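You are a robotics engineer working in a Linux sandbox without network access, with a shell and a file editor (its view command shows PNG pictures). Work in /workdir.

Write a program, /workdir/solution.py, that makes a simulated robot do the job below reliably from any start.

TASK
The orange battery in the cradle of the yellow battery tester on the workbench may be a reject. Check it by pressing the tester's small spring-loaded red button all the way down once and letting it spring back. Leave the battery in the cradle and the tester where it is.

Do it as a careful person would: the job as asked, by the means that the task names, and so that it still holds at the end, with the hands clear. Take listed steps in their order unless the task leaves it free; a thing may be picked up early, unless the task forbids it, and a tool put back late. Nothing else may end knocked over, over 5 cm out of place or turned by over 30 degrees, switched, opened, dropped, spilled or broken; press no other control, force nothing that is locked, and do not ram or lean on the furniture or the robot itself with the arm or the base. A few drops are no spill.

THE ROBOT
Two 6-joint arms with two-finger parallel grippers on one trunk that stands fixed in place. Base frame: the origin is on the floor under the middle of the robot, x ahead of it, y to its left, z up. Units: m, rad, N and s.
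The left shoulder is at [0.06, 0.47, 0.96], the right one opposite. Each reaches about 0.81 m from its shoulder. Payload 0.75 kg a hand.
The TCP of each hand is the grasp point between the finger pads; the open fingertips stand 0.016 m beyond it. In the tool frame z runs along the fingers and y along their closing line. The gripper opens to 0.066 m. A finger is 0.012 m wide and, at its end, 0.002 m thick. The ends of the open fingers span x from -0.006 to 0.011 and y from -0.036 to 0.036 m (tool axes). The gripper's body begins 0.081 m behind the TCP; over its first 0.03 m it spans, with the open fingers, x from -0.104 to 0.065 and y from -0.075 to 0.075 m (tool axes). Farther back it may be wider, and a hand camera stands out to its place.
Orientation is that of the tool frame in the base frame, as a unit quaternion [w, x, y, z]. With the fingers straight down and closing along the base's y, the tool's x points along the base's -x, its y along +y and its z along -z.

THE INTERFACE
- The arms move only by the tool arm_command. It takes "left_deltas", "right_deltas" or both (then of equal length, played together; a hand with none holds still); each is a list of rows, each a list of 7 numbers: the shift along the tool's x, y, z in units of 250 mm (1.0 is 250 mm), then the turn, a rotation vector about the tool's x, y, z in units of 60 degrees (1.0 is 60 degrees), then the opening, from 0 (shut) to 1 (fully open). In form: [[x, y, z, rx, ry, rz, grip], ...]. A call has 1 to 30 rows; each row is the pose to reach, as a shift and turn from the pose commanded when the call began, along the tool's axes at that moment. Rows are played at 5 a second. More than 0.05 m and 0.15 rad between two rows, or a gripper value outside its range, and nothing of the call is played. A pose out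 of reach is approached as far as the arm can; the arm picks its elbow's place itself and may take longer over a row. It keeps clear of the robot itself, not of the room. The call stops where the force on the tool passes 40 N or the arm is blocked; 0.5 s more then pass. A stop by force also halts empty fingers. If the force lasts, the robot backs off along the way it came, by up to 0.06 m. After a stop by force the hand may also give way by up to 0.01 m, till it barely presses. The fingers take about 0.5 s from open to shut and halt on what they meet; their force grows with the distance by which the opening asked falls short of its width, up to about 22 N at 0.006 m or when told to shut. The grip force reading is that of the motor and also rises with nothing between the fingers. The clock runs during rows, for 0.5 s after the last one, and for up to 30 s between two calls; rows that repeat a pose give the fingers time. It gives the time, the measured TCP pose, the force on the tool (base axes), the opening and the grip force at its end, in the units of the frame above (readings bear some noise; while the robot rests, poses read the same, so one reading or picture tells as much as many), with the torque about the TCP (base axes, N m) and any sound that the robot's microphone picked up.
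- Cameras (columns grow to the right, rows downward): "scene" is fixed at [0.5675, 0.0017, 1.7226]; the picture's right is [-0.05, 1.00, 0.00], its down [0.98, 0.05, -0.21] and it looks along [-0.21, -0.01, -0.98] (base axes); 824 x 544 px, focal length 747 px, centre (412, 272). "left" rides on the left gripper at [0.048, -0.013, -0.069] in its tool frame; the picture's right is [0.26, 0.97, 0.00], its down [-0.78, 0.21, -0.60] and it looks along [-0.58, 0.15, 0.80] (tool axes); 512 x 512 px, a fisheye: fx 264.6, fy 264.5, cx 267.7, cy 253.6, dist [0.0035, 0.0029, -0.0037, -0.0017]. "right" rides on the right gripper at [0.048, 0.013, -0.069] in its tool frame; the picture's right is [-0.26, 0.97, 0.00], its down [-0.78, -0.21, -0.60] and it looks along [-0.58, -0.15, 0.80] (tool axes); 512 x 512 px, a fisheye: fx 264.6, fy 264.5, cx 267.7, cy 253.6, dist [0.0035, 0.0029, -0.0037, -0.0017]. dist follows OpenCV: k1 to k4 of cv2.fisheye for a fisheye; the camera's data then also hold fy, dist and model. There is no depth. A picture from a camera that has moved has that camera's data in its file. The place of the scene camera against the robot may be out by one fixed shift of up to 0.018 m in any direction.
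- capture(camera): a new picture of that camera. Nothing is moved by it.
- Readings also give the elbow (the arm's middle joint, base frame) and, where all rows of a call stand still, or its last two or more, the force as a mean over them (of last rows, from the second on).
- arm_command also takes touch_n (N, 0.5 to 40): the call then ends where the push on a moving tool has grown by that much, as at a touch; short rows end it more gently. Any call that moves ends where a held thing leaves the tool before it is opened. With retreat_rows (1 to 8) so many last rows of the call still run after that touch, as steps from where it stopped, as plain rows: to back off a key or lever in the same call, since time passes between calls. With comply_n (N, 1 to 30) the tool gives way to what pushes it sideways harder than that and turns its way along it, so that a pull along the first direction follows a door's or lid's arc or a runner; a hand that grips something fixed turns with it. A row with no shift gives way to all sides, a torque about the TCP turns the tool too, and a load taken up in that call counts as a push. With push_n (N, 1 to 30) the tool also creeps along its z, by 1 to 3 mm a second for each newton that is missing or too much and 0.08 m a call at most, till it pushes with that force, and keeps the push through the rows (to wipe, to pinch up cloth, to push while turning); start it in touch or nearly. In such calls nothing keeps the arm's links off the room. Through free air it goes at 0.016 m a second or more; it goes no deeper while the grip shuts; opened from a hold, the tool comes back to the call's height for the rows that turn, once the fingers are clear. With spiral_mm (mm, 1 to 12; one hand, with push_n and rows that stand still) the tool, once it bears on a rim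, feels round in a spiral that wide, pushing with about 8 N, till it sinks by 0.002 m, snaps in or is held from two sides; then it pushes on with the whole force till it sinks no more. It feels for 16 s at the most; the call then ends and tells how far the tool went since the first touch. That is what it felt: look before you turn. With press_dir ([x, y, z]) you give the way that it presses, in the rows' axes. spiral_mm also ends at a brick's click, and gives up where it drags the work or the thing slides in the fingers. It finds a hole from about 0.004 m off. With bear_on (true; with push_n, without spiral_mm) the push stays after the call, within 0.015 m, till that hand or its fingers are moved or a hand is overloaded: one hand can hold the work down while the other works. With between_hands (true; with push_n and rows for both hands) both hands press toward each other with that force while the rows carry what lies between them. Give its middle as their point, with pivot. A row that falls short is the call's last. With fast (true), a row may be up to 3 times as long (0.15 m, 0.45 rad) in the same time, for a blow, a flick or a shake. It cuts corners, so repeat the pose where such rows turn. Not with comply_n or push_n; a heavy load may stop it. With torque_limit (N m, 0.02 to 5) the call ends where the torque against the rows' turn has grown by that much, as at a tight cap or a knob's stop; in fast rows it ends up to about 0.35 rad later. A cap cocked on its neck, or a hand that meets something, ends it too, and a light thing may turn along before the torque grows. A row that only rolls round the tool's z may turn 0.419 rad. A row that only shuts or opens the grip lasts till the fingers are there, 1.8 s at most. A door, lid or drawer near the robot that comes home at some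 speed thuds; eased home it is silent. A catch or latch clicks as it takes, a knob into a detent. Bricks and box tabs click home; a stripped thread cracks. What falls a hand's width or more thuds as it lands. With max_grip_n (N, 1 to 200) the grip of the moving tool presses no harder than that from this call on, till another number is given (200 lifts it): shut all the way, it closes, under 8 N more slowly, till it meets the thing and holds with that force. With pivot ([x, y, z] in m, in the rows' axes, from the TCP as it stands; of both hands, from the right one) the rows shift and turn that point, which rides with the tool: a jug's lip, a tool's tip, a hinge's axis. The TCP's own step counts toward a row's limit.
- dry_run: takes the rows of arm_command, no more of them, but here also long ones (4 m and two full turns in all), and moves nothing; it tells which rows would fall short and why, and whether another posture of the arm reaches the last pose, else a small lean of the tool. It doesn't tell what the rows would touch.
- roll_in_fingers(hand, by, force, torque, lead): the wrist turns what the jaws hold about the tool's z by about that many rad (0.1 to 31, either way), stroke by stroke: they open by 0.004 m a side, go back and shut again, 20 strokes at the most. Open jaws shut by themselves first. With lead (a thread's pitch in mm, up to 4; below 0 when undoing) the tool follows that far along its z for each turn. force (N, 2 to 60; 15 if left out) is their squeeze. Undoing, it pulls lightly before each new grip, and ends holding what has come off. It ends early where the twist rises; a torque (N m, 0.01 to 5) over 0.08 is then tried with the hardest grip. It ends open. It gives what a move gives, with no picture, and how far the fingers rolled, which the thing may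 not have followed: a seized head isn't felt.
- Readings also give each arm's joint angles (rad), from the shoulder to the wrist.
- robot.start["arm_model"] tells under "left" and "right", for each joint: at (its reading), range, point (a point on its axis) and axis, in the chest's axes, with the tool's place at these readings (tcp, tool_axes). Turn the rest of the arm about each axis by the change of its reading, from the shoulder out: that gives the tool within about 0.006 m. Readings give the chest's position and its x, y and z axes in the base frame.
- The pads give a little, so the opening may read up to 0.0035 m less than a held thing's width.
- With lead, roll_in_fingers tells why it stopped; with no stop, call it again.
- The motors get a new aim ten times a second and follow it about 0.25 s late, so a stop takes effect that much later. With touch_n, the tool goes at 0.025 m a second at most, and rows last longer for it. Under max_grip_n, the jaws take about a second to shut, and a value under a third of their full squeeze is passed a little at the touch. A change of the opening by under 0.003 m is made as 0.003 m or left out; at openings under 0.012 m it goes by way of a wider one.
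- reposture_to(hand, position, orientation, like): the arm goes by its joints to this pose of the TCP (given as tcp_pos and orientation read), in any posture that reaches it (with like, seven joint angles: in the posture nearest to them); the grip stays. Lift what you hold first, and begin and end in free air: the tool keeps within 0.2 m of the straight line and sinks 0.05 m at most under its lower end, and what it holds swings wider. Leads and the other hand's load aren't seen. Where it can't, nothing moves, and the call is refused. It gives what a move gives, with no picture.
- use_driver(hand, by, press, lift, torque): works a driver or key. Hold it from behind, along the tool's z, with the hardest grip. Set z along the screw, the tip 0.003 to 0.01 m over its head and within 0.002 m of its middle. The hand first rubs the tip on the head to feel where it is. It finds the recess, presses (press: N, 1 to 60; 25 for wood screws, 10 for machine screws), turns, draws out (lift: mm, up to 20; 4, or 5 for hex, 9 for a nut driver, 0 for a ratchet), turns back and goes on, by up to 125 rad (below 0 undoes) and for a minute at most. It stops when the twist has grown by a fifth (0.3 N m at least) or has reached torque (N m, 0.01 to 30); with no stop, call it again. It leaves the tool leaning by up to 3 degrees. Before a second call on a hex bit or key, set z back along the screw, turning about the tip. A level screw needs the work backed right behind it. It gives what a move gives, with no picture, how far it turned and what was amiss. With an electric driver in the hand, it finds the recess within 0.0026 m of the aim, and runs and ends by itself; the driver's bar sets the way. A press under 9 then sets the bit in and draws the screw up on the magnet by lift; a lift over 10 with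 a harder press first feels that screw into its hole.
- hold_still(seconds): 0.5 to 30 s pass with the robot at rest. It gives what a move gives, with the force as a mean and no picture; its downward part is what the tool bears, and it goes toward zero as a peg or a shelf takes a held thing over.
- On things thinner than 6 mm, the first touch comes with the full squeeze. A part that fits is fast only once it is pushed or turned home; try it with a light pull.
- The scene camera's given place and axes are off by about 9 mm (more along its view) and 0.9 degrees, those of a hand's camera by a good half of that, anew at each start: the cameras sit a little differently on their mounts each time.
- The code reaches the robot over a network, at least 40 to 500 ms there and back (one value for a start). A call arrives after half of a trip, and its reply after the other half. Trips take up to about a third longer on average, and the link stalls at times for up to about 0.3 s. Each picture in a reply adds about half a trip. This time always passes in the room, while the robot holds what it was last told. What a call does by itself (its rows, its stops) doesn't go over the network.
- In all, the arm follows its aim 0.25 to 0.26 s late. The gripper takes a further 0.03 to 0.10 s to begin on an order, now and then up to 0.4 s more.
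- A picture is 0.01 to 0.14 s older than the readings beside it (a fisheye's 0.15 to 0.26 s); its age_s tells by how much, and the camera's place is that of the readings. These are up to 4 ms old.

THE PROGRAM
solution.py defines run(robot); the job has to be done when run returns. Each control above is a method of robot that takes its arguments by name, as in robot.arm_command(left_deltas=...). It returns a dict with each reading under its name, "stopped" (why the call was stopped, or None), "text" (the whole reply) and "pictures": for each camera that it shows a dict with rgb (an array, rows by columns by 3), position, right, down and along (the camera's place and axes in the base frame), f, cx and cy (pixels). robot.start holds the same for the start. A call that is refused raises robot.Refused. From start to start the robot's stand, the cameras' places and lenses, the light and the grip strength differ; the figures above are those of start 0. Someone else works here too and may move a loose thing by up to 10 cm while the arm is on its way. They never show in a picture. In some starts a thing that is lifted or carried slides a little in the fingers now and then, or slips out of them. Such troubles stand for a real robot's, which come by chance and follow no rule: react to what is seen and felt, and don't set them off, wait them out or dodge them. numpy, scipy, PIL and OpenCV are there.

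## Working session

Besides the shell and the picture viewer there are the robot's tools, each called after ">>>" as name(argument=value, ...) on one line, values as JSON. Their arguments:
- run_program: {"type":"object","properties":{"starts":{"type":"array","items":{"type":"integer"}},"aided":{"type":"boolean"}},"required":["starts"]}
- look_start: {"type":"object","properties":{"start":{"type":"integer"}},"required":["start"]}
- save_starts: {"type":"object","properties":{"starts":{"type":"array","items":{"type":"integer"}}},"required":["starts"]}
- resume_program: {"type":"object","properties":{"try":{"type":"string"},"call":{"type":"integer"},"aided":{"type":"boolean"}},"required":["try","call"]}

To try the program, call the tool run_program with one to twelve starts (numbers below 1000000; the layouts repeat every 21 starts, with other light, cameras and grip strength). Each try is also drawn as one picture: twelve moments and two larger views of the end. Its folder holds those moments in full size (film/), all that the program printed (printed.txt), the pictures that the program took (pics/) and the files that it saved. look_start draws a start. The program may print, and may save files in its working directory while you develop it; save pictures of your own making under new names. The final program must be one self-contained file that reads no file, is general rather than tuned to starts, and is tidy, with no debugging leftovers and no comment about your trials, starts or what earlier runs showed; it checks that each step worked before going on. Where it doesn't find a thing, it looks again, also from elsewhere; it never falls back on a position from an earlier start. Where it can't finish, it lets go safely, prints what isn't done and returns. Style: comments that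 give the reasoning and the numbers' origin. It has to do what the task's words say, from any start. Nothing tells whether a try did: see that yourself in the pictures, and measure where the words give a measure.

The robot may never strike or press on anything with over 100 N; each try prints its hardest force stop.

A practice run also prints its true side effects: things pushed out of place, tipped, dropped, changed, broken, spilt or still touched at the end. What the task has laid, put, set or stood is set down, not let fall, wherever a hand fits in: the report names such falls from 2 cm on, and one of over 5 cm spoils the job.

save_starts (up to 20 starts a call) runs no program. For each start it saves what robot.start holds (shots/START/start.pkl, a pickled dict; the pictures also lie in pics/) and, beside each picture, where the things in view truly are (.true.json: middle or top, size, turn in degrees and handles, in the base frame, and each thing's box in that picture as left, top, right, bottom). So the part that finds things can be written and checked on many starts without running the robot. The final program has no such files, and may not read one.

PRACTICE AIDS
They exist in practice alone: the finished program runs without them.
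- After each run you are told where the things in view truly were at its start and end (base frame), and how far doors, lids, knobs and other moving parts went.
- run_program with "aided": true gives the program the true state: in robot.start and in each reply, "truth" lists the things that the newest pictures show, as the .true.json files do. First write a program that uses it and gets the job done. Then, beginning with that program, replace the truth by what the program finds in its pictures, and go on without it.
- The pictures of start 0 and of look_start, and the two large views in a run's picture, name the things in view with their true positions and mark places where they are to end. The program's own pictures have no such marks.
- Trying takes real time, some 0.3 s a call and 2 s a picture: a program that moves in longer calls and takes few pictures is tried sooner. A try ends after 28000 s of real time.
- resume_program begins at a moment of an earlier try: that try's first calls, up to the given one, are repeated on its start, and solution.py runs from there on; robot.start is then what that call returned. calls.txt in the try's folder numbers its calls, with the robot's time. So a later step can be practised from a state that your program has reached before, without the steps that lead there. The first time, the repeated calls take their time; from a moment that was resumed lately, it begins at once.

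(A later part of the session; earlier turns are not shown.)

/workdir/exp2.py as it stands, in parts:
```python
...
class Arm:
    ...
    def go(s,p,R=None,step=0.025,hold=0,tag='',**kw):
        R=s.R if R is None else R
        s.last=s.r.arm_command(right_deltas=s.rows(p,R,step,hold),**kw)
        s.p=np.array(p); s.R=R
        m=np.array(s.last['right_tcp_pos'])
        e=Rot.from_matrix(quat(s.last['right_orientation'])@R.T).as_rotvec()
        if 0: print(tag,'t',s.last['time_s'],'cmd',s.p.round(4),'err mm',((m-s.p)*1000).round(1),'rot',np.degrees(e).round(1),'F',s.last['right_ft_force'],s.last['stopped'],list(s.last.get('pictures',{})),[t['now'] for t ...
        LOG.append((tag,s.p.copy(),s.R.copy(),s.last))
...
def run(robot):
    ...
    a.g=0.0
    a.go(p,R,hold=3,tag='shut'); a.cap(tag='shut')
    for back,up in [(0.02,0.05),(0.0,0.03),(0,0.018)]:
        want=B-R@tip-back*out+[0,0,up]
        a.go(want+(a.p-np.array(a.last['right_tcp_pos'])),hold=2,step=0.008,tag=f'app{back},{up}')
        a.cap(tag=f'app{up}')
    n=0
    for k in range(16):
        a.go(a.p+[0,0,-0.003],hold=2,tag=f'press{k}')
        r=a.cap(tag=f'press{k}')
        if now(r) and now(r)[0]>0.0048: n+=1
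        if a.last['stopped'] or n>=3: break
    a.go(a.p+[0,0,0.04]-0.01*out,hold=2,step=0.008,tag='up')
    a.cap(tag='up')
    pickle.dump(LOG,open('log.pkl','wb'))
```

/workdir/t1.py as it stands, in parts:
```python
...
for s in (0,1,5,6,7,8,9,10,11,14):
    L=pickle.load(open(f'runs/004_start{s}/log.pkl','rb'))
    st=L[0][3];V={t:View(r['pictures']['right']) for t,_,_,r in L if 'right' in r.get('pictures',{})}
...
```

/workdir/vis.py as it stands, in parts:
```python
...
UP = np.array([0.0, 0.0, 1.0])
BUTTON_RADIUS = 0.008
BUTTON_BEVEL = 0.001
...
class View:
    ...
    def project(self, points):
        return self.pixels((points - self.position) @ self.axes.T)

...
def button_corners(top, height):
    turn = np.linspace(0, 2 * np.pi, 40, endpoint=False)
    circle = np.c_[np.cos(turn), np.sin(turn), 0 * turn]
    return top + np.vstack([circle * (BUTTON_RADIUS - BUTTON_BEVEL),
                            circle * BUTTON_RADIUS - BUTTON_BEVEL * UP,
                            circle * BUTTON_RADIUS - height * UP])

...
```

```bash
cd /workdir && sed -i 's/^BUTTON_RADIUS = 0.008/BUTTON_RADIUS = 0.009/' vis.py && python3 t1.py | grep -v press[6-9] | head -42 && cat > t1v.py <<'E'
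import pickle,vis
from vis import *
O=pickle.load(open('t1.pkl','rb'));ims=[]
for s,ks in ((1,(4,6,9,11,13)),(5,(2,4,7,9,11)),(6,(3,5,8,9,11)),(9,(5,7,9,11,13))):
    for k in ks:
        f,tb,w,now=O[s,f'press{k}'];c=w.project(f[0]).round().astype(int)
        im=cv2.resize(np.ascontiguousarray((255*(w.rgb/255)**0.7).astype(np.uint8)[c[1]-35:c[1]+25,c[0]-36:c[0]+36,::-1]),None,fx=5,fy=5,interpolation=cv2.INTER_CUBIC)
        T=lambda u:((u-c+[36.5,35.5])*5).astype(np.int32)
        cv2.polylines(im,[cv2.convexHull(T(w.project(button_corners(f[0],f[1]))))],True,(255,255,255))
        for u in T(f[3]): cv2.circle(im,tuple(u),2,(0,255,0),-1)
        cv2.circle(im,tuple(T(w.project(tb))),3,(255,255,0),-1)
        cv2.putText(im,f'{s}/{k} h{f[1]*1e3:.1f} now{now[0]*1e3:.1f}',(3,18),0,0.6,(255,0,0),2)
        ims.append(im)
cv2.imwrite('a.png',np.vstack([np.hstack(ims[i:i+5]) for i in range(0,len(ims),5)]))
E
python3 t1v.py
```

```text
0 shift [-5.4 -6.8 -1.6] q 1.0 vs 6dof [ 0.1 -0.1  0.1] 0.30s
1 shift [ 0.1  0.5 -3.6] q 1.0 vs 6dof [ 0.  -0.1 -0. ] 0.27s
    mid       top [598.5 -30.2 923.3] rel tip [ 210.    69.4 -147.4] h 9.4 res 0.09 [-0.0]
    look      top [589.7 -33.  930.2] rel tip [  59.4   41.3 -120.3] h 9.5 res 0.13 [-0.0]
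    shut      top [589.2 -33.3 930.6] rel tip [  58.7   40.5 -120. ] h 9.3 res 0.12 [-0.0]
    app0.05   top [589.1 -33.5 932.6] rel tip [ 19.1   8.1 -55.9] h 9.7 res 0.13 [-0.0]
    app0.03   top [588.4 -34.  934.2] rel tip [  1.3  -6.  -36.1] h 9.6 res 0.11 [-0.0]
    app0.018  top [588.2 -34.1 934.1] rel tip [  0.5  -6.2 -27.8] h 9.6 res 0.13 [-0.0]
    press4    top [588.3 -34.  934.4] rel tip [  0.4  -5.9 -11.7] h 9.7 res 0.13 [-0.0]
    press5    top [588.3 -34.3 933.9] rel tip [-0.2 -6.2 -8.8] h 8.9 res 0.15 [-0.0]
    press10   top [586.6 -35.1 927. ] rel tip [-2.5 -7.4 -3.8] h 1.7 res 0.47 [0.0042]
    press11   top [588.6 -33.7 925.7] rel tip [-1.  -6.7 -4.5] h 0.3 res 0.46 [0.005]
    press12   top [588.5 -33.9 925.8] rel tip [-1.8 -7.4 -4.3] h 0.3 res 0.32 [0.005]
    press13   top [588.  -34.1 926. ] rel tip [-2.9 -8.2 -4. ] h 0.3 res 0.43 [0.005]
    up        top [588.5 -33.7 928.3] rel tip [ 6.9  0.1 -4.4] h 3.8 res 0.29 [0.0024]
5 shift [-1.6  2.1 -2.8] q 1.0 vs 6dof [0.1 0.1 0.1] 0.26s
    mid       top [646.1 -15.9 933.9] rel tip [ 231.5   82.4 -137.5] h 10.2 res 0.09 [-0.0]
    look      top [639.6 -29.8 942.5] rel tip [  61.4   44.6 -107.8] h 10.0 res 0.13 [-0.0]
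    shut      top [639.4 -30.5 942. ] rel tip [  59.1   43.5 -110.5] h 9.9 res 0.09 [-0.0]
    app0.05   top [637.3 -31.4 943.4] rel tip [ 15.5  10.9 -45.1] h 10.0 res 0.14 [-0.0]
    app0.03   top [637.  -31.7 943.5] rel tip [ -1.9  -2.3 -26.1] h 10.0 res 0.21 [-0.0]
    app0.018  top [636.5 -31.6 943.6] rel tip [ -2.5  -2.3 -19.7] h 10.0 res 0.17 [-0.0]
    press4    top [635.5 -32.1 940.8] rel tip [-3.1 -3.9 -9.2] h 6.8 res 0.25 [-0.0]
    press5    top [635.7 -31.9 941.5] rel tip [-2.2 -3.4 -4.9] h 7.5 res 0.25 [-0.0]
    press10   top [635.9 -31.8 934.3] rel tip [-3.7 -5.5 -4.9] h -2.3 res 0.18 [0.005]
    press11   top [636.  -32.  934.5] rel tip [-4.  -5.9 -4.8] h -2.3 res 0.22 [0.005]
    press12   top [635.9 -31.9 934.4] rel tip [-4.4 -6.4 -4.8] h -2.5 res 0.29 [0.005]
    up        top [636.1 -31.8 939.7] rel tip [ 4.9  1.1 -2.6] h 5.9 res 0.35 [0.0022]
6 shift [ -0.1 -11.3   7.5] q 1.0 vs 6dof [-0.1  0.1  0.1] 0.24s
    mid       top [607.6 -72.2 918.5] rel tip [ 198.4   80.  -130.1] h 10.4 res 0.10 [-0.0]
    look      top [596.4 -69.9 920.7] rel tip [  63.1   46.9 -114. ] h 9.8 res 0.12 [-0.0]
    shut      top [596.5 -69.5 920.4] rel tip [  61.8   46.4 -115.6] h 9.8 res 0.14 [-0.0]
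    app0.05   top [591.4 -69.5 923.4] rel tip [ 14.8  16.  -51.8] h 9.9 res 0.18 [-0.0]
    app0.03   top [590.1 -69.2 923.6] rel tip [ -3.6   3.4 -33.4] h 9.9 res 0.22 [-0.0]
    app0.018  top [589.8 -68.7 924.3] rel tip [ -3.7   2.1 -25.2] h 10.0 res 0.18 [-0.0]
    press4    top [589.  -68.5 924.5] rel tip [-3.9  2.  -9.4] h 9.9 res 0.17 [-0.0]
    press5    top [589.  -68.5 924.3] rel tip [-4.3  1.7 -7.3] h 9.9 res 0.20 [-0.0]
    press10   top [589.  -67.7 919.7] rel tip [-5.4  1.3 -0.9] h 5.5 res 0.21 [0.005]
    press11   top [589.4 -67.2 919.5] rel tip [-5.4  1.4 -0.8] h 5.3 res 0.22 [0.005]
    press12   top [590.2 -66.8 919.8] rel tip [-5.4  1.4 -0.8] h 5.4 res 0.24 [0.005]
    up        top [586.7 -69.8 924.1] rel tip [ 2.1  6.3 -0.9] h 9.5 res 0.17 [0.0004]
7 shift [ 1.2  5.6 -8.8] q 1.0 vs 6dof [ 0.3 -0.1  0.2] 0.21s
```

View /workdir/a.png

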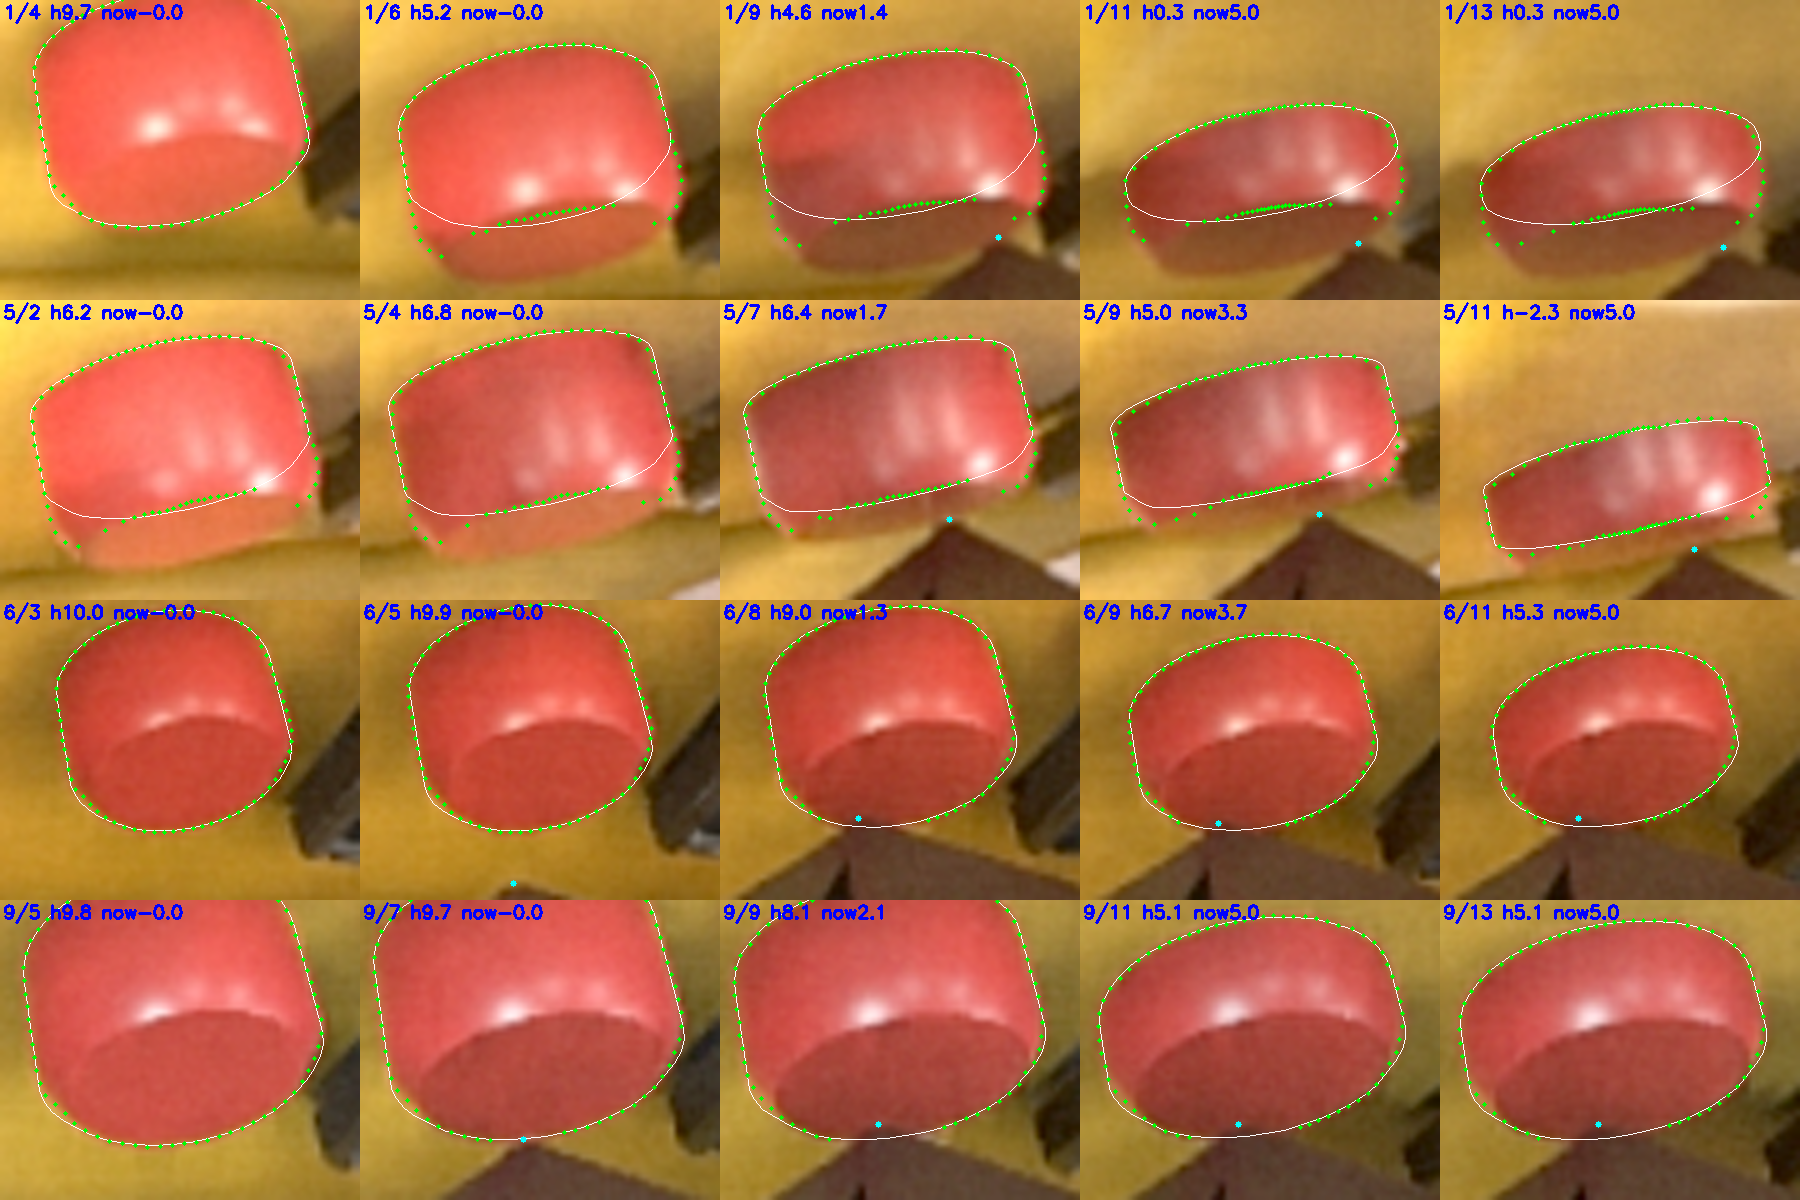

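```bash
cd /workdir && cat > core.py <<'E'
"""Press the red button of the yellow battery tester all the way down, once.

The button is 18 mm across, while the arm's readings and the cameras' mounts can
each be out by more than its radius. So the scene camera only says where to go.
The rest is steered by the hand camera, which sees fingertip and button in the
same picture, so that neither error enters their distance.
"""
from collections import namedtuple

import cv2
import numpy as np
from scipy.ndimage import map_coordinates
from scipy.optimize import least_squares, minimize
from scipy.spatial.transform import Rotation

UP = np.array([0.0, 0.0, 1.0])

# The tester's dimensions (m). The button is a cylinder with a rounded rim.
BUTTON_RADIUS = 0.009
BUTTON_RIM = 0.001
BUTTON_HEIGHT = 0.010
BUTTON_TRAVEL = 0.005

# Corners of a shut finger's outline as its hand's camera sees it (tool frame, m):
# a point of the outer edge, the two corners of the end, a point of the inner edge.
FINGER = np.array([[0.0138, 0.0089, -0.0040],
                   [0.0095, 0.0005, 0.0165],
                   [-0.0004, 0.0001, 0.0155],
                   [-0.0106, 0.0028, -0.0140]])
# The corner of the fingers' ends that is lowest when the hand leans forward
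# (from the gripper's data: they reach to x = 0.011 and z = 0.016).
TIP = np.array([0.011, 0.0, 0.016])

Button = namedtuple("Button", "foot height")
Plan = namedtuple("Plan", "cost side orientation ahead")


class Trouble(Exception):
    """A step has failed; the text says how."""


def unit(vectors):
    return vectors / np.maximum(np.linalg.norm(vectors, axis=-1, keepdims=True), 1e-12)


def level(vector):
    return vector * [1.0, 1.0, 0.0]


def rotation_of(quaternion):
    w, x, y, z = quaternion
    return Rotation.from_quat([x, y, z, w]).as_matrix()


# ---------------------------------------------------------------- pictures

class View:
    """A picture with its camera, pinhole or fisheye."""

    def __init__(self, picture):
        self.rgb = picture["rgb"].astype(np.float32)
        self.position = np.array(picture["position"], float)
        self.axes = np.array([picture["right"], picture["down"], picture["along"]], float)
        self.focal = np.array([picture["f"], picture.get("fy", picture["f"])])
        self.centre = np.array([picture["cx"], picture["cy"]])
        # One table of picture radius against angle off the axis serves both ways.
        self.angles = np.linspace(0.0, 1.4, 281)
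        if picture.get("model") == "fisheye":
            self.radii = self.angles * np.polyval([*picture["dist"][::-1], 1.0], self.angles ** 2)
        else:
            self.radii = np.tan(self.angles)

    def pixels(self, local):
        """Pixels of points given in the camera's frame."""
        off_axis = np.maximum(np.linalg.norm(local[..., :2], axis=-1), 1e-9)
        radius = np.interp(np.arctan2(off_axis, local[..., 2]), self.angles, self.radii)
        return self.centre + self.focal * local[..., :2] * (radius / off_axis)[..., None]

    def project(self, points):
        """Pixels of points given in the base frame."""
        return self.pixels((points - self.position) @ self.axes.T)

    def rays(self, pixels):
        """Directions of pixels in the base frame."""
        flat = (pixels - self.centre) / self.focal
        angle = np.interp(np.linalg.norm(flat, axis=-1, keepdims=True), self.radii, self.angles)
        return np.concatenate([unit(flat) * np.sin(angle), np.cos(angle)], axis=-1) @ self.axes

    def colours(self):
        """Masks by hue, which shade leaves alone. The limits lie midway between
        the button's red (3 degrees), the battery's orange (22) and the case's yellow (38)."""
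        smooth = cv2.GaussianBlur(self.rgb, (0, 0), 1.0) / 255
        hue, saturation, value = cv2.split(cv2.cvtColor(smooth, cv2.COLOR_RGB2HSV))
        hue = (hue + 180) % 360 - 180
        coloured = (saturation > 0.4) & (value > 0.08)
        return {"red": coloured & (hue > -20) & (hue < 11),
                "orange": coloured & (hue >= 11) & (hue < 34),
                "yellow": coloured & (hue > 26) & (hue < 62)}


def capture(robot, camera):
    return View(robot.capture(camera=camera)["pictures"][camera])


def sample(image, pixels):
    return map_coordinates(image, [pixels[..., 1], pixels[..., 0]], order=1, mode="nearest")


def disc(radius):
    return cv2.getStructuringElement(cv2.MORPH_ELLIPSE, (2 * radius + 1, 2 * radius + 1))


def hull_sides(points):
    """Outward normals and offsets of the sides of the points' convex hull."""
    corners = points[cv2.convexHull(points.astype(np.float32), returnPoints=False)[:, 0]]
    normals = unit(np.roll(corners, -1, axis=0) - corners)[:, ::-1] * [1, -1]
    normals *= np.sign(((corners - corners.mean(axis=0)) * normals).sum(axis=1))[:, None]
    return normals, (normals * corners).sum(axis=1)


# ---------------------------------------------------------------- the tester

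def red_patch(view):
    """The red patch that is best ringed by yellow, with that yellow's colour; or None."""
    masks = view.colours()
    red = cv2.morphologyEx(masks["red"].astype(np.uint8), cv2.MORPH_OPEN, disc(2))
    count, labels, stats, _ = cv2.connectedComponentsWithStats(red)
    # From a low angle the cradle and the fingers may hide half of the ring.
    best, best_share = None, 0.4
    for label in range(1, count):
        area = stats[label, cv2.CC_STAT_AREA]
        # The button covers 30 px from 2 m (scene) and 5000 px from 0.06 m (hand).
        if 30 <= area <= 5000:
            patch = (labels == label).astype(np.uint8)
            ring = cv2.dilate(patch, disc(3 + int(0.15 * np.sqrt(area)))) > cv2.dilate(patch, disc(2))
            share = masks["yellow"][ring].mean()
            if share > best_share:
                best = patch, np.median(view.rgb[ring & masks["yellow"]], axis=0)
                best_share = share
    return best


def patch_outline(view, patch, yellow):
    """Points round the patch, to a fraction of a pixel: its width gives the distance."""
    r, g, b = cv2.split(cv2.GaussianBlur(view.rgb, (0, 0), 0.7))
    # This mix is zero for the case's yellow, the black cradle and white highlights.
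    redness = (r - g) - (yellow[0] - yellow[1]) / (yellow[1] - yellow[2]) * (g - b)
    inside = cv2.findNonZero(patch)[:, 0].astype(float)
    middle = inside.mean(axis=0)
    turn = np.linspace(0, 2 * np.pi, 72, endpoint=False)
    spokes = np.c_[np.cos(turn), np.sin(turn)]
    normals, offsets = hull_sides(inside - middle)
    reach = (offsets / np.maximum(spokes @ normals.T, 1e-6)).min(axis=1)
    # The edge is where the redness falls most steeply, within a few pixels of the mask's.
    steps = reach[:, None] + np.arange(-3.0, 4.01, 0.1)
    inner, outer = (sample(redness, middle + (steps + side)[..., None] * spokes[:, None])
                    for side in (-0.8, 0.8))
    fall = inner - outer
    weight = np.maximum(fall - 0.7 * fall.max(axis=1, keepdims=True), 0) + 1e-9
    return middle + np.average(steps, axis=1, weights=weight)[:, None] * spokes


def button_corners(foot, height, lean):
    turn = np.linspace(0, 2 * np.pi, 40, endpoint=False)
    circle = np.c_[np.cos(turn), np.sin(turn), np.zeros_like(turn)]
    corners = np.vstack([circle * BUTTON_RADIUS,
                         circle * BUTTON_RADIUS + (height - BUTTON_RIM) * UP,
                         circle * (BUTTON_RADIUS - BUTTON_RIM) + height * UP])
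    return foot + Rotation.from_rotvec([*lean, 0.0]).apply(corners)


def find_button(view):
    """Fit the button's shape to its outline. Gives the middle of its foot and how
    far it stands out of the case (None where the view can't tell); or None."""
    found = red_patch(view)
    if found is None:
        return None
    outline = patch_outline(view, *found)
    rays = view.rays(outline)
    ray = unit(rays.mean(axis=0))
    width = np.ptp(rays @ unit(np.cross(ray, UP)))
    guess = view.position + ray * 2 * BUTTON_RADIUS / width - BUTTON_HEIGHT / 2 * UP

    # From under 35 degrees the glossy top mirrors the yellow case, and the
    # fingertip covers it. Then only the walls and the foot are used.
    low = -ray[2] < np.sin(np.radians(35))
    if low:
        upward = unit(view.project(guess + 0.001 * UP) - view.project(guess))
        outward = unit(np.roll(outline, -2, axis=0) - np.roll(outline, 2, axis=0))[:, ::-1] * [1, -1]
        outline = outline[outward @ upward < 0.25]

    def misfit(p):
        normals, offsets = hull_sides(view.project(button_corners(p[:3], p[3], p[4:])))
        # Worth 0.3 px each: 3 mm of height, and the 4 degrees that a hand may be out.
        return np.r_[(outline @ normals.T - offsets).max(axis=1),
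                     0.3 * (p[3] - BUTTON_HEIGHT) / 0.003, 0.3 * p[4:] / np.radians(4)]

    fit = least_squares(misfit, [*guess, BUTTON_HEIGHT, 0.0, 0.0], loss="soft_l1", f_scale=0.4,
                        x_scale=[0.001] * 4 + [0.05] * 2, max_nfev=40)
    # Something else, or a partly hidden button, leaves the outline a pixel or more off.
    if np.median(np.abs(fit.fun)) > 0.7:
        return None
    return Button(fit.x[:3], None if low else fit.x[3])


def find_heading(view, button):
    """The way from the tester's front to its dial panel (rad), told by the orange
    battery in its black cradle; or None if these aren't seen beside the button."""
    masks = view.colours()
    brightness = view.rgb.max(axis=2)
    masks["black"] = brightness < 0.5 * sample(brightness, view.project(button.foot[None]))
    # From the button's foot, x toward the panel: the battery lies along y from 27 to
    # 77 mm, the cradle's walls 15 mm to its sides, the case's front 34 mm before it.
    row = np.linspace(0.035, 0.062, 7)
    spots = {"orange": [(-0.002, y, 0.012) for y in row],
             "black": [(-0.002 + side, y, 0.009) for y in row for side in (-0.013, 0.013)],
             "yellow": [(-0.028, y, 0.0) for y in row]}
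    headings = np.radians(np.arange(-180, 180, 2))
    score = np.zeros(len(headings))
    for colour, points in spots.items():
        placed = np.array([Rotation.from_euler("z", heading).apply(points) for heading in headings])
        mask = cv2.GaussianBlur(masks[colour].astype(np.float32), (0, 0), 1.0)
        score += sample(mask, view.project(button.foot + placed)).mean(axis=1) / len(spots)
    # The wooden bench passes for orange, and the case round the button for yellow: 2/3 at best.
    return headings[score.argmax()] if score.max() > 0.7 else None


def find_tester(view):
    button = find_button(view)
    heading = None if button is None else find_heading(view, button)
    return None if heading is None else (button.foot, heading)


# ---------------------------------------------------------------- the hands

def locate_fingers(views, axes, origin, opening):
    """Where the TCP truly lies in the hand camera's frame, from the open fingers'
    outline; or None. axes and origin are the tool's, as given, in that frame."""
    # The grey fingers stand still in the pictures while the warmer room averages out.
    warmth = np.mean([view.rgb[..., 0] - 0.5 * view.rgb[..., 2] for view in views], axis=0)
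    warmth = cv2.GaussianBlur(warmth, (0, 0), 1.0).clip(0) + 10
    points, onward = [], []
    for side in (-1, 1):
        corners = (FINGER + [0, opening / 2, 0]) * [1, side, 1] @ axes.T
        for a, b, count in zip(corners, corners[1:], (10, 6, 10)):
            points += list(a + np.linspace(0.12, 0.88, count)[:, None] * (b - a))
            onward += [0.01 * side * (b - a)] * count

    def both_sides(origins, gap):
        """The warmth so many pixels outside and inside the outline."""
        placed = np.array(points) + origins[..., None, :]
        at = views[0].pixels(placed)
        outward = gap * unit(views[0].pixels(placed + onward) - at)[..., ::-1] * [-1, 1]
        return sample(warmth, at + outward), sample(warmth, at - outward)

    # The mount is out by about 3 mm across the view and 6 mm along it: search 4 times that.
    across, deep = np.linspace(-0.013, 0.013, 27), np.linspace(-0.024, 0.024, 25)
    grid = origin + np.stack(np.meshgrid(across, across, deep), axis=-1).reshape(-1, 3)
    rough = grid[np.log(np.divide(*both_sides(grid, 3.0))).clip(-0.5, 0.5).mean(axis=1).argmax()]
    contrast = np.maximum(np.subtract(*both_sides(rough, 4.0)), 15)
    simplex = rough + 0.001 * np.vstack([np.zeros(3), np.eye(3)])
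    fine = minimize(lambda place: -(np.subtract(*both_sides(place, 1.2)) / contrast).mean(), rough,
                    method="Nelder-Mead", options={"initial_simplex": simplex, "xatol": 2e-5}).x
    # A true fit has an edge along nearly all of the outline.
    return fine if np.mean(np.divide(*both_sides(fine, 2.0)) > 1.15) > 0.85 else None


class Hand:
    """One arm with its camera."""

    def __init__(self, robot, side):
        self.robot, self.side, self.reply = robot, side, robot.start
        self.home = self.position, self.orientation
        self.grip = 1.0
        self.tip_in_camera = None

    @property
    def position(self):
        return np.array(self.reply[self.side + "_tcp_pos"])

    @property
    def orientation(self):
        return rotation_of(self.reply[self.side + "_orientation"])

    @property
    def force(self):
        return np.array(self.reply[self.side + "_ft_force"])

    def move(self, shift, turn=np.zeros(3), row_length=0.008):
        """Shift the aim (base axes) and turn it (tool axes). False if the call was stopped."""
        shift = self.orientation.T @ shift
        # Up to 28 rows of at most 0.1 rad. Two more repeat the last, since the
        # arm and then the picture are each about 0.25 s late.
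        count = int(np.clip(np.ceil(max(np.linalg.norm(shift) / row_length,
                                        np.linalg.norm(turn) / 0.1)), 1, 28))
        whole = np.r_[shift / 0.25, turn / np.radians(60)]
        rows = [[*(whole * min(row / count, 1.0)).tolist(), self.grip] for row in range(1, count + 3)]
        self.reply = self.robot.arm_command(**{self.side + "_deltas": rows})
        return not self.reply["stopped"]

    def travel(self, position, orientation, part=1.0):
        """Go this part of the way to a pose in free air."""
        turn = Rotation.from_matrix(self.orientation.T @ orientation).as_rotvec()
        if not self.move(part * (position - self.position), part * turn, row_length=0.02):
            raise Trouble(f"the {self.side} arm was stopped on its way")

    def set_grip(self, grip):
        self.grip = grip
        # The fingers take 0.5 s and may begin 0.5 s late: allow one more call.
        for _ in range(2):
            self.move(np.zeros(3))
            if abs(self.reply[self.side + "_opening"] - grip * self.robot.start[self.side + "_opening"]) < 0.002:
                return
        raise Trouble(f"the {self.side} fingers don't move as told")

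    def look(self):
        return capture(self.robot, self.side)

    def calibrate(self, views):
        """Find the fingertip in the camera's frame from pictures of the open fingers."""
        start = self.robot.start
        given = View(start["pictures"][self.side])
        position, orientation = self.home
        axes = given.axes @ orientation
        origin = locate_fingers([given, *views], axes, given.axes @ (position - given.position),
                                start[self.side + "_opening"])
        if origin is None:
            raise Trouble("the fingers aren't made out in the hand's pictures")
        self.tip_in_camera = origin + axes @ TIP

    def sight(self):
        """The button, and the way from the fingertip to the middle of its unpressed top; or None."""
        for _ in range(2):
            view = self.look()
            button = find_button(view)
            if button is not None:
                tip = view.position + self.tip_in_camera @ view.axes
                return button, button.foot + BUTTON_HEIGHT * UP - tip
        return None

    def go_home(self):
        """Rise first where the hand is low, so that the way back passes over everything."""
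        position, orientation = self.home
        if self.position[2] < position[2] - 0.06:
            back = unit(level(position - self.position))
            self.move(0.06 * UP + 0.02 * back)
        if np.linalg.norm(position - self.position) > 0.03:
            self.travel(position, orientation)


def plan_press(start, side, foot, heading):
    """The best way for this arm to hold its hand on the button; or None.

    The hand leans forward to gain reach. More lean brings the hand and its camera
    down toward the bench; less stretches the arm, whose friction then reads as a
    force near the 40 N stop.
    """
    model = start["arm_model"][side]
    shoulder, elbow, wrist = np.array(model["point"])[[1, 3, 5]]
    stretched = np.linalg.norm(elbow - shoulder) + np.linalg.norm(wrist - elbow)
    wrist_in_tool = [0.0, 0.0, -np.linalg.norm(model["tcp"] - wrist)]
    shoulder = start["chest position"] + shoulder @ np.array(start["chest axes"])
    plans = []
    # The button is open to the front and to its own side; the cradle and the panel bar the rest.
    for bearing in heading + np.radians(np.arange(0, 71, 2)):
        # At 62 degrees the camera is level with the fingertip but for 7 mm.
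        for lean in np.arange(36, 63):
            orientation = Rotation.from_euler("ZY", [bearing, np.pi - np.radians(lean)]).as_matrix()
            at_wrist = foot + BUTTON_HEIGHT * UP + orientation @ (wrist_in_tool - TIP)
            stretch = np.linalg.norm(at_wrist - shoulder) / stretched
            if stretch < 0.98:
                # Each term is 1 where it begins to matter: 94 % stretch, 54 degrees of lean.
                cost = (max(stretch - 0.875, 0) / 0.065) ** 2 + ((lean - 36) / 18) ** 2
                plans.append(Plan(cost, side, orientation, unit(level(orientation[:, 2]))))
    return min(plans, key=lambda plan: plan.cost, default=None)


# ---------------------------------------------------------------- the job

def search(robot, hands):
    """The button's foot and the tester's heading, from wherever they can be seen."""
    for camera in ("scene", "right", "left", "scene"):
        tester = find_tester(capture(robot, camera))
        if tester is not None:
            return tester
    # Carry each hand's camera out over the bench, at its safe height, and swing it round.
    for hand in hands.values():
        position, orientation = hand.home
        for bearing in (0, 30, -30):
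            turn = Rotation.from_euler("ZY", [bearing, -15], degrees=True).as_matrix()
            hand.travel(position + [0.15, 0.0, 0.03], turn @ orientation)
            tester = find_tester(hand.look()) or find_tester(capture(robot, "scene"))
            if tester is not None:
                break
        hand.go_home()
        if tester is not None:
            return tester
    raise Trouble("the tester's button isn't seen")


def go_to_lookout(hand, plan, foot):
    """Bring the shut fingers 0.12 m over the button's foot and 0.07 m short of it:
    clear of the 0.07 m panel even if the first estimate is 0.04 m out."""
    lookout = foot + 0.12 * UP - 0.07 * plan.ahead - plan.orientation @ TIP
    hand.set_grip(1.0)
    views = []
    for part in (1 / 3, 1 / 2, 1.0):
        hand.travel(lookout, plan.orientation, part)
        views.append(hand.look())
    hand.calibrate(views)
    hand.set_grip(0.0)


def close_in(hand, plan):
    """Steer the fingertip onto the button. Returns the last sight, at most 3 mm over it."""
    # Coming from short and above keeps the shoulder turning one way, so its friction doesn't show.
    expected = None
    for step in range(25):
        sight = hand.sight()
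        if sight is None:
            raise Trouble("the hand's camera doesn't see the button")
        button, way = sight
        if expected is not None and np.linalg.norm(button.foot - expected) > 0.02:
            raise Trouble("the tester has been moved")
        expected = button.foot
        gap = -way[2]
        aside = level(way) - 0.001 * plan.ahead
        miss = np.linalg.norm(aside)
        if gap < 0.003:
            if miss > 0.005:
                raise Trouble("the fingertip came down beside the button's middle")
            return sight
        if gap > 0.07:
            shift = aside - 0.02 * plan.ahead - (gap - 0.05) * UP
        elif gap > 0.035:
            shift = aside - 0.004 * plan.ahead - (gap - 0.027) * UP
        elif miss > 0.0025 and gap > 0.008:
            shift = 0.8 * aside - 0.001 * UP
        elif miss > 0.004:
            shift = 0.8 * aside + 0.015 * UP
        else:
            shift = 0.5 * aside - max(0.003, 0.4 * gap) * UP
        if not hand.move(shift):
            raise Trouble("the arm was stopped over the button")
    raise Trouble("the fingertip doesn't settle over the button")


def press(hand, sight):
    """Lower the aim step by step till the button is down and yields no more."""
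    step = 0.003
    depths = [sight[1][2]]
    for _ in range(25):
        before = hand.position[2]
        if not hand.move(-step * UP):
            break
        sight = hand.sight()
        depths.append(sight[1][2] if sight else depths[-1] + before - hand.position[2])
        if len(depths) > 3 and depths[-1] > 0.7 * BUTTON_TRAVEL and depths[-1] - depths[-4] < 0.0005:
            return True, step * (len(depths) - 1)
    return False, step * (len(depths) - 1)


def run(robot):
    hands = {side: Hand(robot, side) for side in ("right", "left")}
    foot, heading = search(robot, hands)
    plans = [plan_press(robot.start, side, foot, heading) for side in hands]
    plan = min(filter(None, plans), key=lambda plan: plan.cost)
    hand = hands[plan.side]
    go_to_lookout(hand, plan, foot)
    sight = close_in(hand, plan)
    done, pushed = press(hand, sight)
    hand.move((pushed + 0.045) * UP)
    print(done, pushed, hand.sight())
    hand.move(0.03 * UP - 0.02 * plan.ahead)
    print(hand.sight())
    hand.go_home()
    print(foot, heading, search(robot, hands))
E
cat > t2.py <<'E'
import pickle,json,time,glob
from core import *
np.set_printoptions(precision=1,suppress=True,linewidth=200)
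E=[]
for s in range(40):
    d=pickle.load(open(f'shots/{s}/start.pkl','rb'))
    B=np.array([x for x in json.load(open(f'shots/{s}/pics/000_scene.true.json'))['things'] if x['name']=='battery test button'][0]['handles'][0])-0.01*UP
    line=f'{s}'
    for c in ('scene','right','left'):
        v=View(d['pictures'][c]);b=find_button(v)
        if b is None: line+=' | none';continue
        h=find_heading(v,b);line+=f' | {(b.foot-B)*1e3} {None if h is None else round(np.degrees(h))}'
        if c=='scene':E.append((b.foot-B)*1e3)
    if s<14 or 'None' in line[:35]: print(line)
print(len(E),np.mean(E,0),np.std(E,0),np.abs(E).max(0))
for s in (0,1,2):
    d=pickle.load(open(f'shots/{s}/start.pkl','rb'));f,h=find_tester(View(d['pictures']['scene']))
    for side in('right','left'):
        t0=time.time();p=plan_press(d,side,f,h)
        print(s,side,p and (round(p.cost,2),np.degrees(np.arccos(-p.orientation[2,2])).round(),np.degrees(np.arctan2(p.ahead[1],p.ahead[0])).round(),p.orientation[:,0]),round(time.time()-t0,2))
O=pickle.load(open('t1.pkl','rb'))
for s in (0,1,5,6,7,8,9,10,11,14):
    row=[]
    for (ss,k),(f,tb,w,now) in O.items():
        if ss!=s or k in('mid','look'):continue
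        w=View(dict(rgb=w.rgb,position=w.position,right=w.axes[0],down=w.axes[1],along=w.axes[2],f=264.6,fy=264.5,cx=267.7,cy=253.6,model='fisheye',dist=[0.0035,0.0029,-0.0037,-0.0017]))
        b=find_button(w)
        if b is None: row.append(f'{k}:None');continue
        way=(b.foot+0.01*UP-tb)*1e3
        if s in(1,5,6,9) and (now[0]>0 or k in('app0.018','press3')): row.append(f'{k}:{way}/{now[0]*1e3:.1f}')
        elif b.height: row.append(f'h{b.height*1e3:.1f}')
    print(s,' '.join(row))
E
time python3 t2.py
```

```text
0 | [-17.4 -19.8 -58.8] 0 | [-12.1   9.4 -36.6] 10 | [-114.5 -284.4 -440.8] -98
1 | [  1.3  15.3 -56.4] 0 | [-0.6 -1.2 -4.3] 20 | none
2 | [ 21.8  -6.6 -40.3] 0 | [-209.9 -302.3 -360.3] None | none
3 | [  1.1 -17.2 -56.4] 0 | [ 28.  -12.6 -20.3] 28 | none
4 | [ -1.1  -7.1 -51.3] 0 | none | [ 40.6  30.1 -26.2] -164
5 | [ 24.2 -28.6 -98.2] 0 | none | [  9.8 -11.8 -20.6] 18
6 | [ 31.8  10.5 -17.3] 2 | [ 16.   -0.8 -10.5] 20 | none
7 | [ 26.7   6.1 -39.4] 0 | [28.   3.5 13.8] None | none
8 | [  0.9 -22.9 -40.8] 0 | none | none
9 | [   2.4   39.3 -106.7] 0 | [ 8.9 -2.3  3.1] 12 | none
10 | [  2.6  10.3 -59.3] 0 | none | [ 40.4   8.4 -24.5] 12
11 | [ 22.1  -2.4 -16.3] 2 | none | none
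12 | [ -0.5   4.9 -48.5] 0 | [  6.3  -4.6 -21.6] 22 | none
13 | [ 16.8  22.4 -38.8] 0 | [ 26.6  11.1 -32.5] None | [ 44.8 -13.3 -13.4] 16
40 [  5.5  -3.6 -51.7] [11.6 15.7 18.4] [ 31.8  39.3 106.7]
0 right (np.float64(0.0), np.float64(36.0), np.float64(22.0), array([-0.8, -0.3, -0.6])) 0.02
0 left None 0.01
1 right (np.float64(0.78), np.float64(49.0), np.float64(40.0), array([-0.5, -0.4, -0.8])) 0.02
1 left (np.float64(4.67), np.float64(62.0), np.float64(0.0), array([-0.5,  0. , -0.9])) 0.01
2 right (np.float64(2.46), np.float64(57.0), np.float64(36.0), array([-0.4, -0.3, -0.8])) 0.02
2 left None 0.01
0 h8.6 h8.5 h8.6 h8.5 h8.9 h8.8 h8.8 h8.9 h8.9 h8.9 h9.1
1 h8.3 h9.0 h8.7 app0.018:[  0.6  -6.2 -27. ]/-0.0 press3:[  0.3  -6.  -13.3]/-0.0 press9:[-0.9 -6.7  1.2]/1.4 press10:[-0.8 -6.7  3.8]/4.2 press11:[-0.8 -6.8  4.7]/5.0 press12:[-1.7 -7.5  5. ]/5.0 press13:[-2.  -7.9  4.9]/5.0 up:[7.4 0.2 1.7]/2.4
5 h9.1 app0.018:[ -2.8  -2.5 -19. ]/-0.0 press3:[-2.8 -3.8 -8.2]/-0.0 press6:[-2.5 -4.  -0.3]/0.3 press7:[-3.2 -4.6  1.2]/1.7 press8:[-3.3 -5.   1.1]/1.8 press9:[-3.5 -5.3  2.9]/3.3 press10:[-3.6 -5.5  4.6]/5.0 press11:[-4.1 -6.   4.6]/5.0 press12:[-4.5 -6.5  4.7]/5.0 up:[5.2 1.1 1.6]/2.2
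6 h9.0 h8.7 h8.8 app0.018:[ -3.8   1.9 -23.8]/-0.0 h8.8 h9.4 h9.3 press3:[ -3.8   1.8 -12.5]/-0.0 h9.3 h9.3 press7:[-5.3  1.1 -0.2]/0.2 press8:[-5.6  1.   0.7]/1.3 press9:[-6.1  0.8  3.2]/3.7 press10:[-6.1  0.8  4.4]/5.0 press11:[-6.1  0.8  4.7]/5.0 press12:[-6.2  0.7  4.7]/5.0 up:[ 2.1  6.1 -0.1]/0.4
7 h8.8 h9.2 h9.4
8 h8.9 h9.0 h9.1
9 h8.9 h8.8 h8.5 app0.018:[ -2.5  -1.  -19.5]/-0.0 h8.9 h8.7 h8.9 press3:[ -4.   -1.1 -12.2]/-0.0 h9.3 h9.3 press8:[-4.8 -0.6  1.1]/1.3 press9:[-5.4 -1.   1.9]/2.1 press10:[-5.3 -0.9  3.7]/4.0 press11:[-5.7 -1.1  4.8]/5.0 press12:[-5.7 -1.1  4.9]/5.0 press13:[-5.7 -1.1  4.9]/5.0 up:[-0.8  2.4  3.1]/3.4
10 h9.2 h8.7 h8.8 h9.1 h9.2
11 h8.8 h9.1
14 h8.8
real	0m12.793s
user	0m10.508s
sys	0m2.635s
```

```bash
cd /workdir && cat > t3.py <<'E'
import pickle,json,core,re
import numpy as np
np.set_printoptions(precision=1,suppress=True,linewidth=200)
src=open('core.py').read()
SC=[(pickle.load(open(f'shots/{s}/start.pkl','rb'))['pictures']['scene'],np.array([x for x in json.load(open(f'shots/{s}/pics/000_scene.true.json'))['things'] if x['name']=='battery test button'][0]['handles'][0])-[0,0,0.01]) for s in range(40)]
H={}
for s in (0,1,5,6,7,8,9,10,11,14):
    H[s]={t:r['pictures']['right'] for t,_,_,r in pickle.load(open(f'runs/004_start{s}/log.pkl','rb')) if 'right' in r.get('pictures',{})}
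for gam,rim in ((1,.001),(1.6,.001),(2.2,.001),(2.2,.002)):
    g={}
    exec(src.replace("r, g, b = cv2.split(cv2.GaussianBlur(view.rgb, (0, 0), 0.7))",f"r, g, b = cv2.split(cv2.GaussianBlur(view.rgb**{gam}, (0, 0), 0.7));yellow=yellow**{gam}").replace("BUTTON_RIM = 0.001",f"BUTTON_RIM = {rim}"),g)
    E=np.array([g['find_button'](g['View'](p)).foot-B for p,B in SC])*1e3
    out=[];hs=[];near=[]
    for s,P in H.items():
        V={k:g['View'](P[k]) for k in ('shut','app0.03','press1','press4')};b={k:g['find_button'](v) for k,v in V.items()}
        c={k:V[k].axes@(b[k].foot-V[k].position) for k in V}
        out.append([np.linalg.norm(c[k]-c['press4'])/np.linalg.norm(V[k].position-V['press4'].position) for k in('shut','app0.03')]);hs.append(b['shut'].height);near.append(np.linalg.norm(c['press4']))
    print(gam,rim,'scene',E.mean(0),E.std(0),'seen/read motion %',np.mean(out,0)*100,np.std(out,0)*100,'h',np.round(np.mean(hs)*1e3,2),'near',np.round(np.mean(near)*1e3,2))
E
python3 t3.py
```

```text
1 0.001 scene [  5.5  -3.6 -51.7] [11.6 15.7 18.4] seen/read motion % [103.5  98.8] [1.6 1.4] h 8.84 near 96.05
1.6 0.001 scene [  6.6  -5.2 -67.9] [12.5 18.6 27.1] seen/read motion % [103.7  99.4] [2.5 1.4] h 9.09 near 96.0
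2.2 0.001 scene [  7.2  -4.7 -72.3] [13.5 19.5 33. ] seen/read motion % [104.5 100.2] [3.6 2.1] h 9.5 near 96.12
2.2 0.002 scene [  7.2  -4.8 -73. ] [13.4 19.6 31.7] seen/read motion % [104.5 100.3] [3.5 2.1] h 10.56 near 96.12
```

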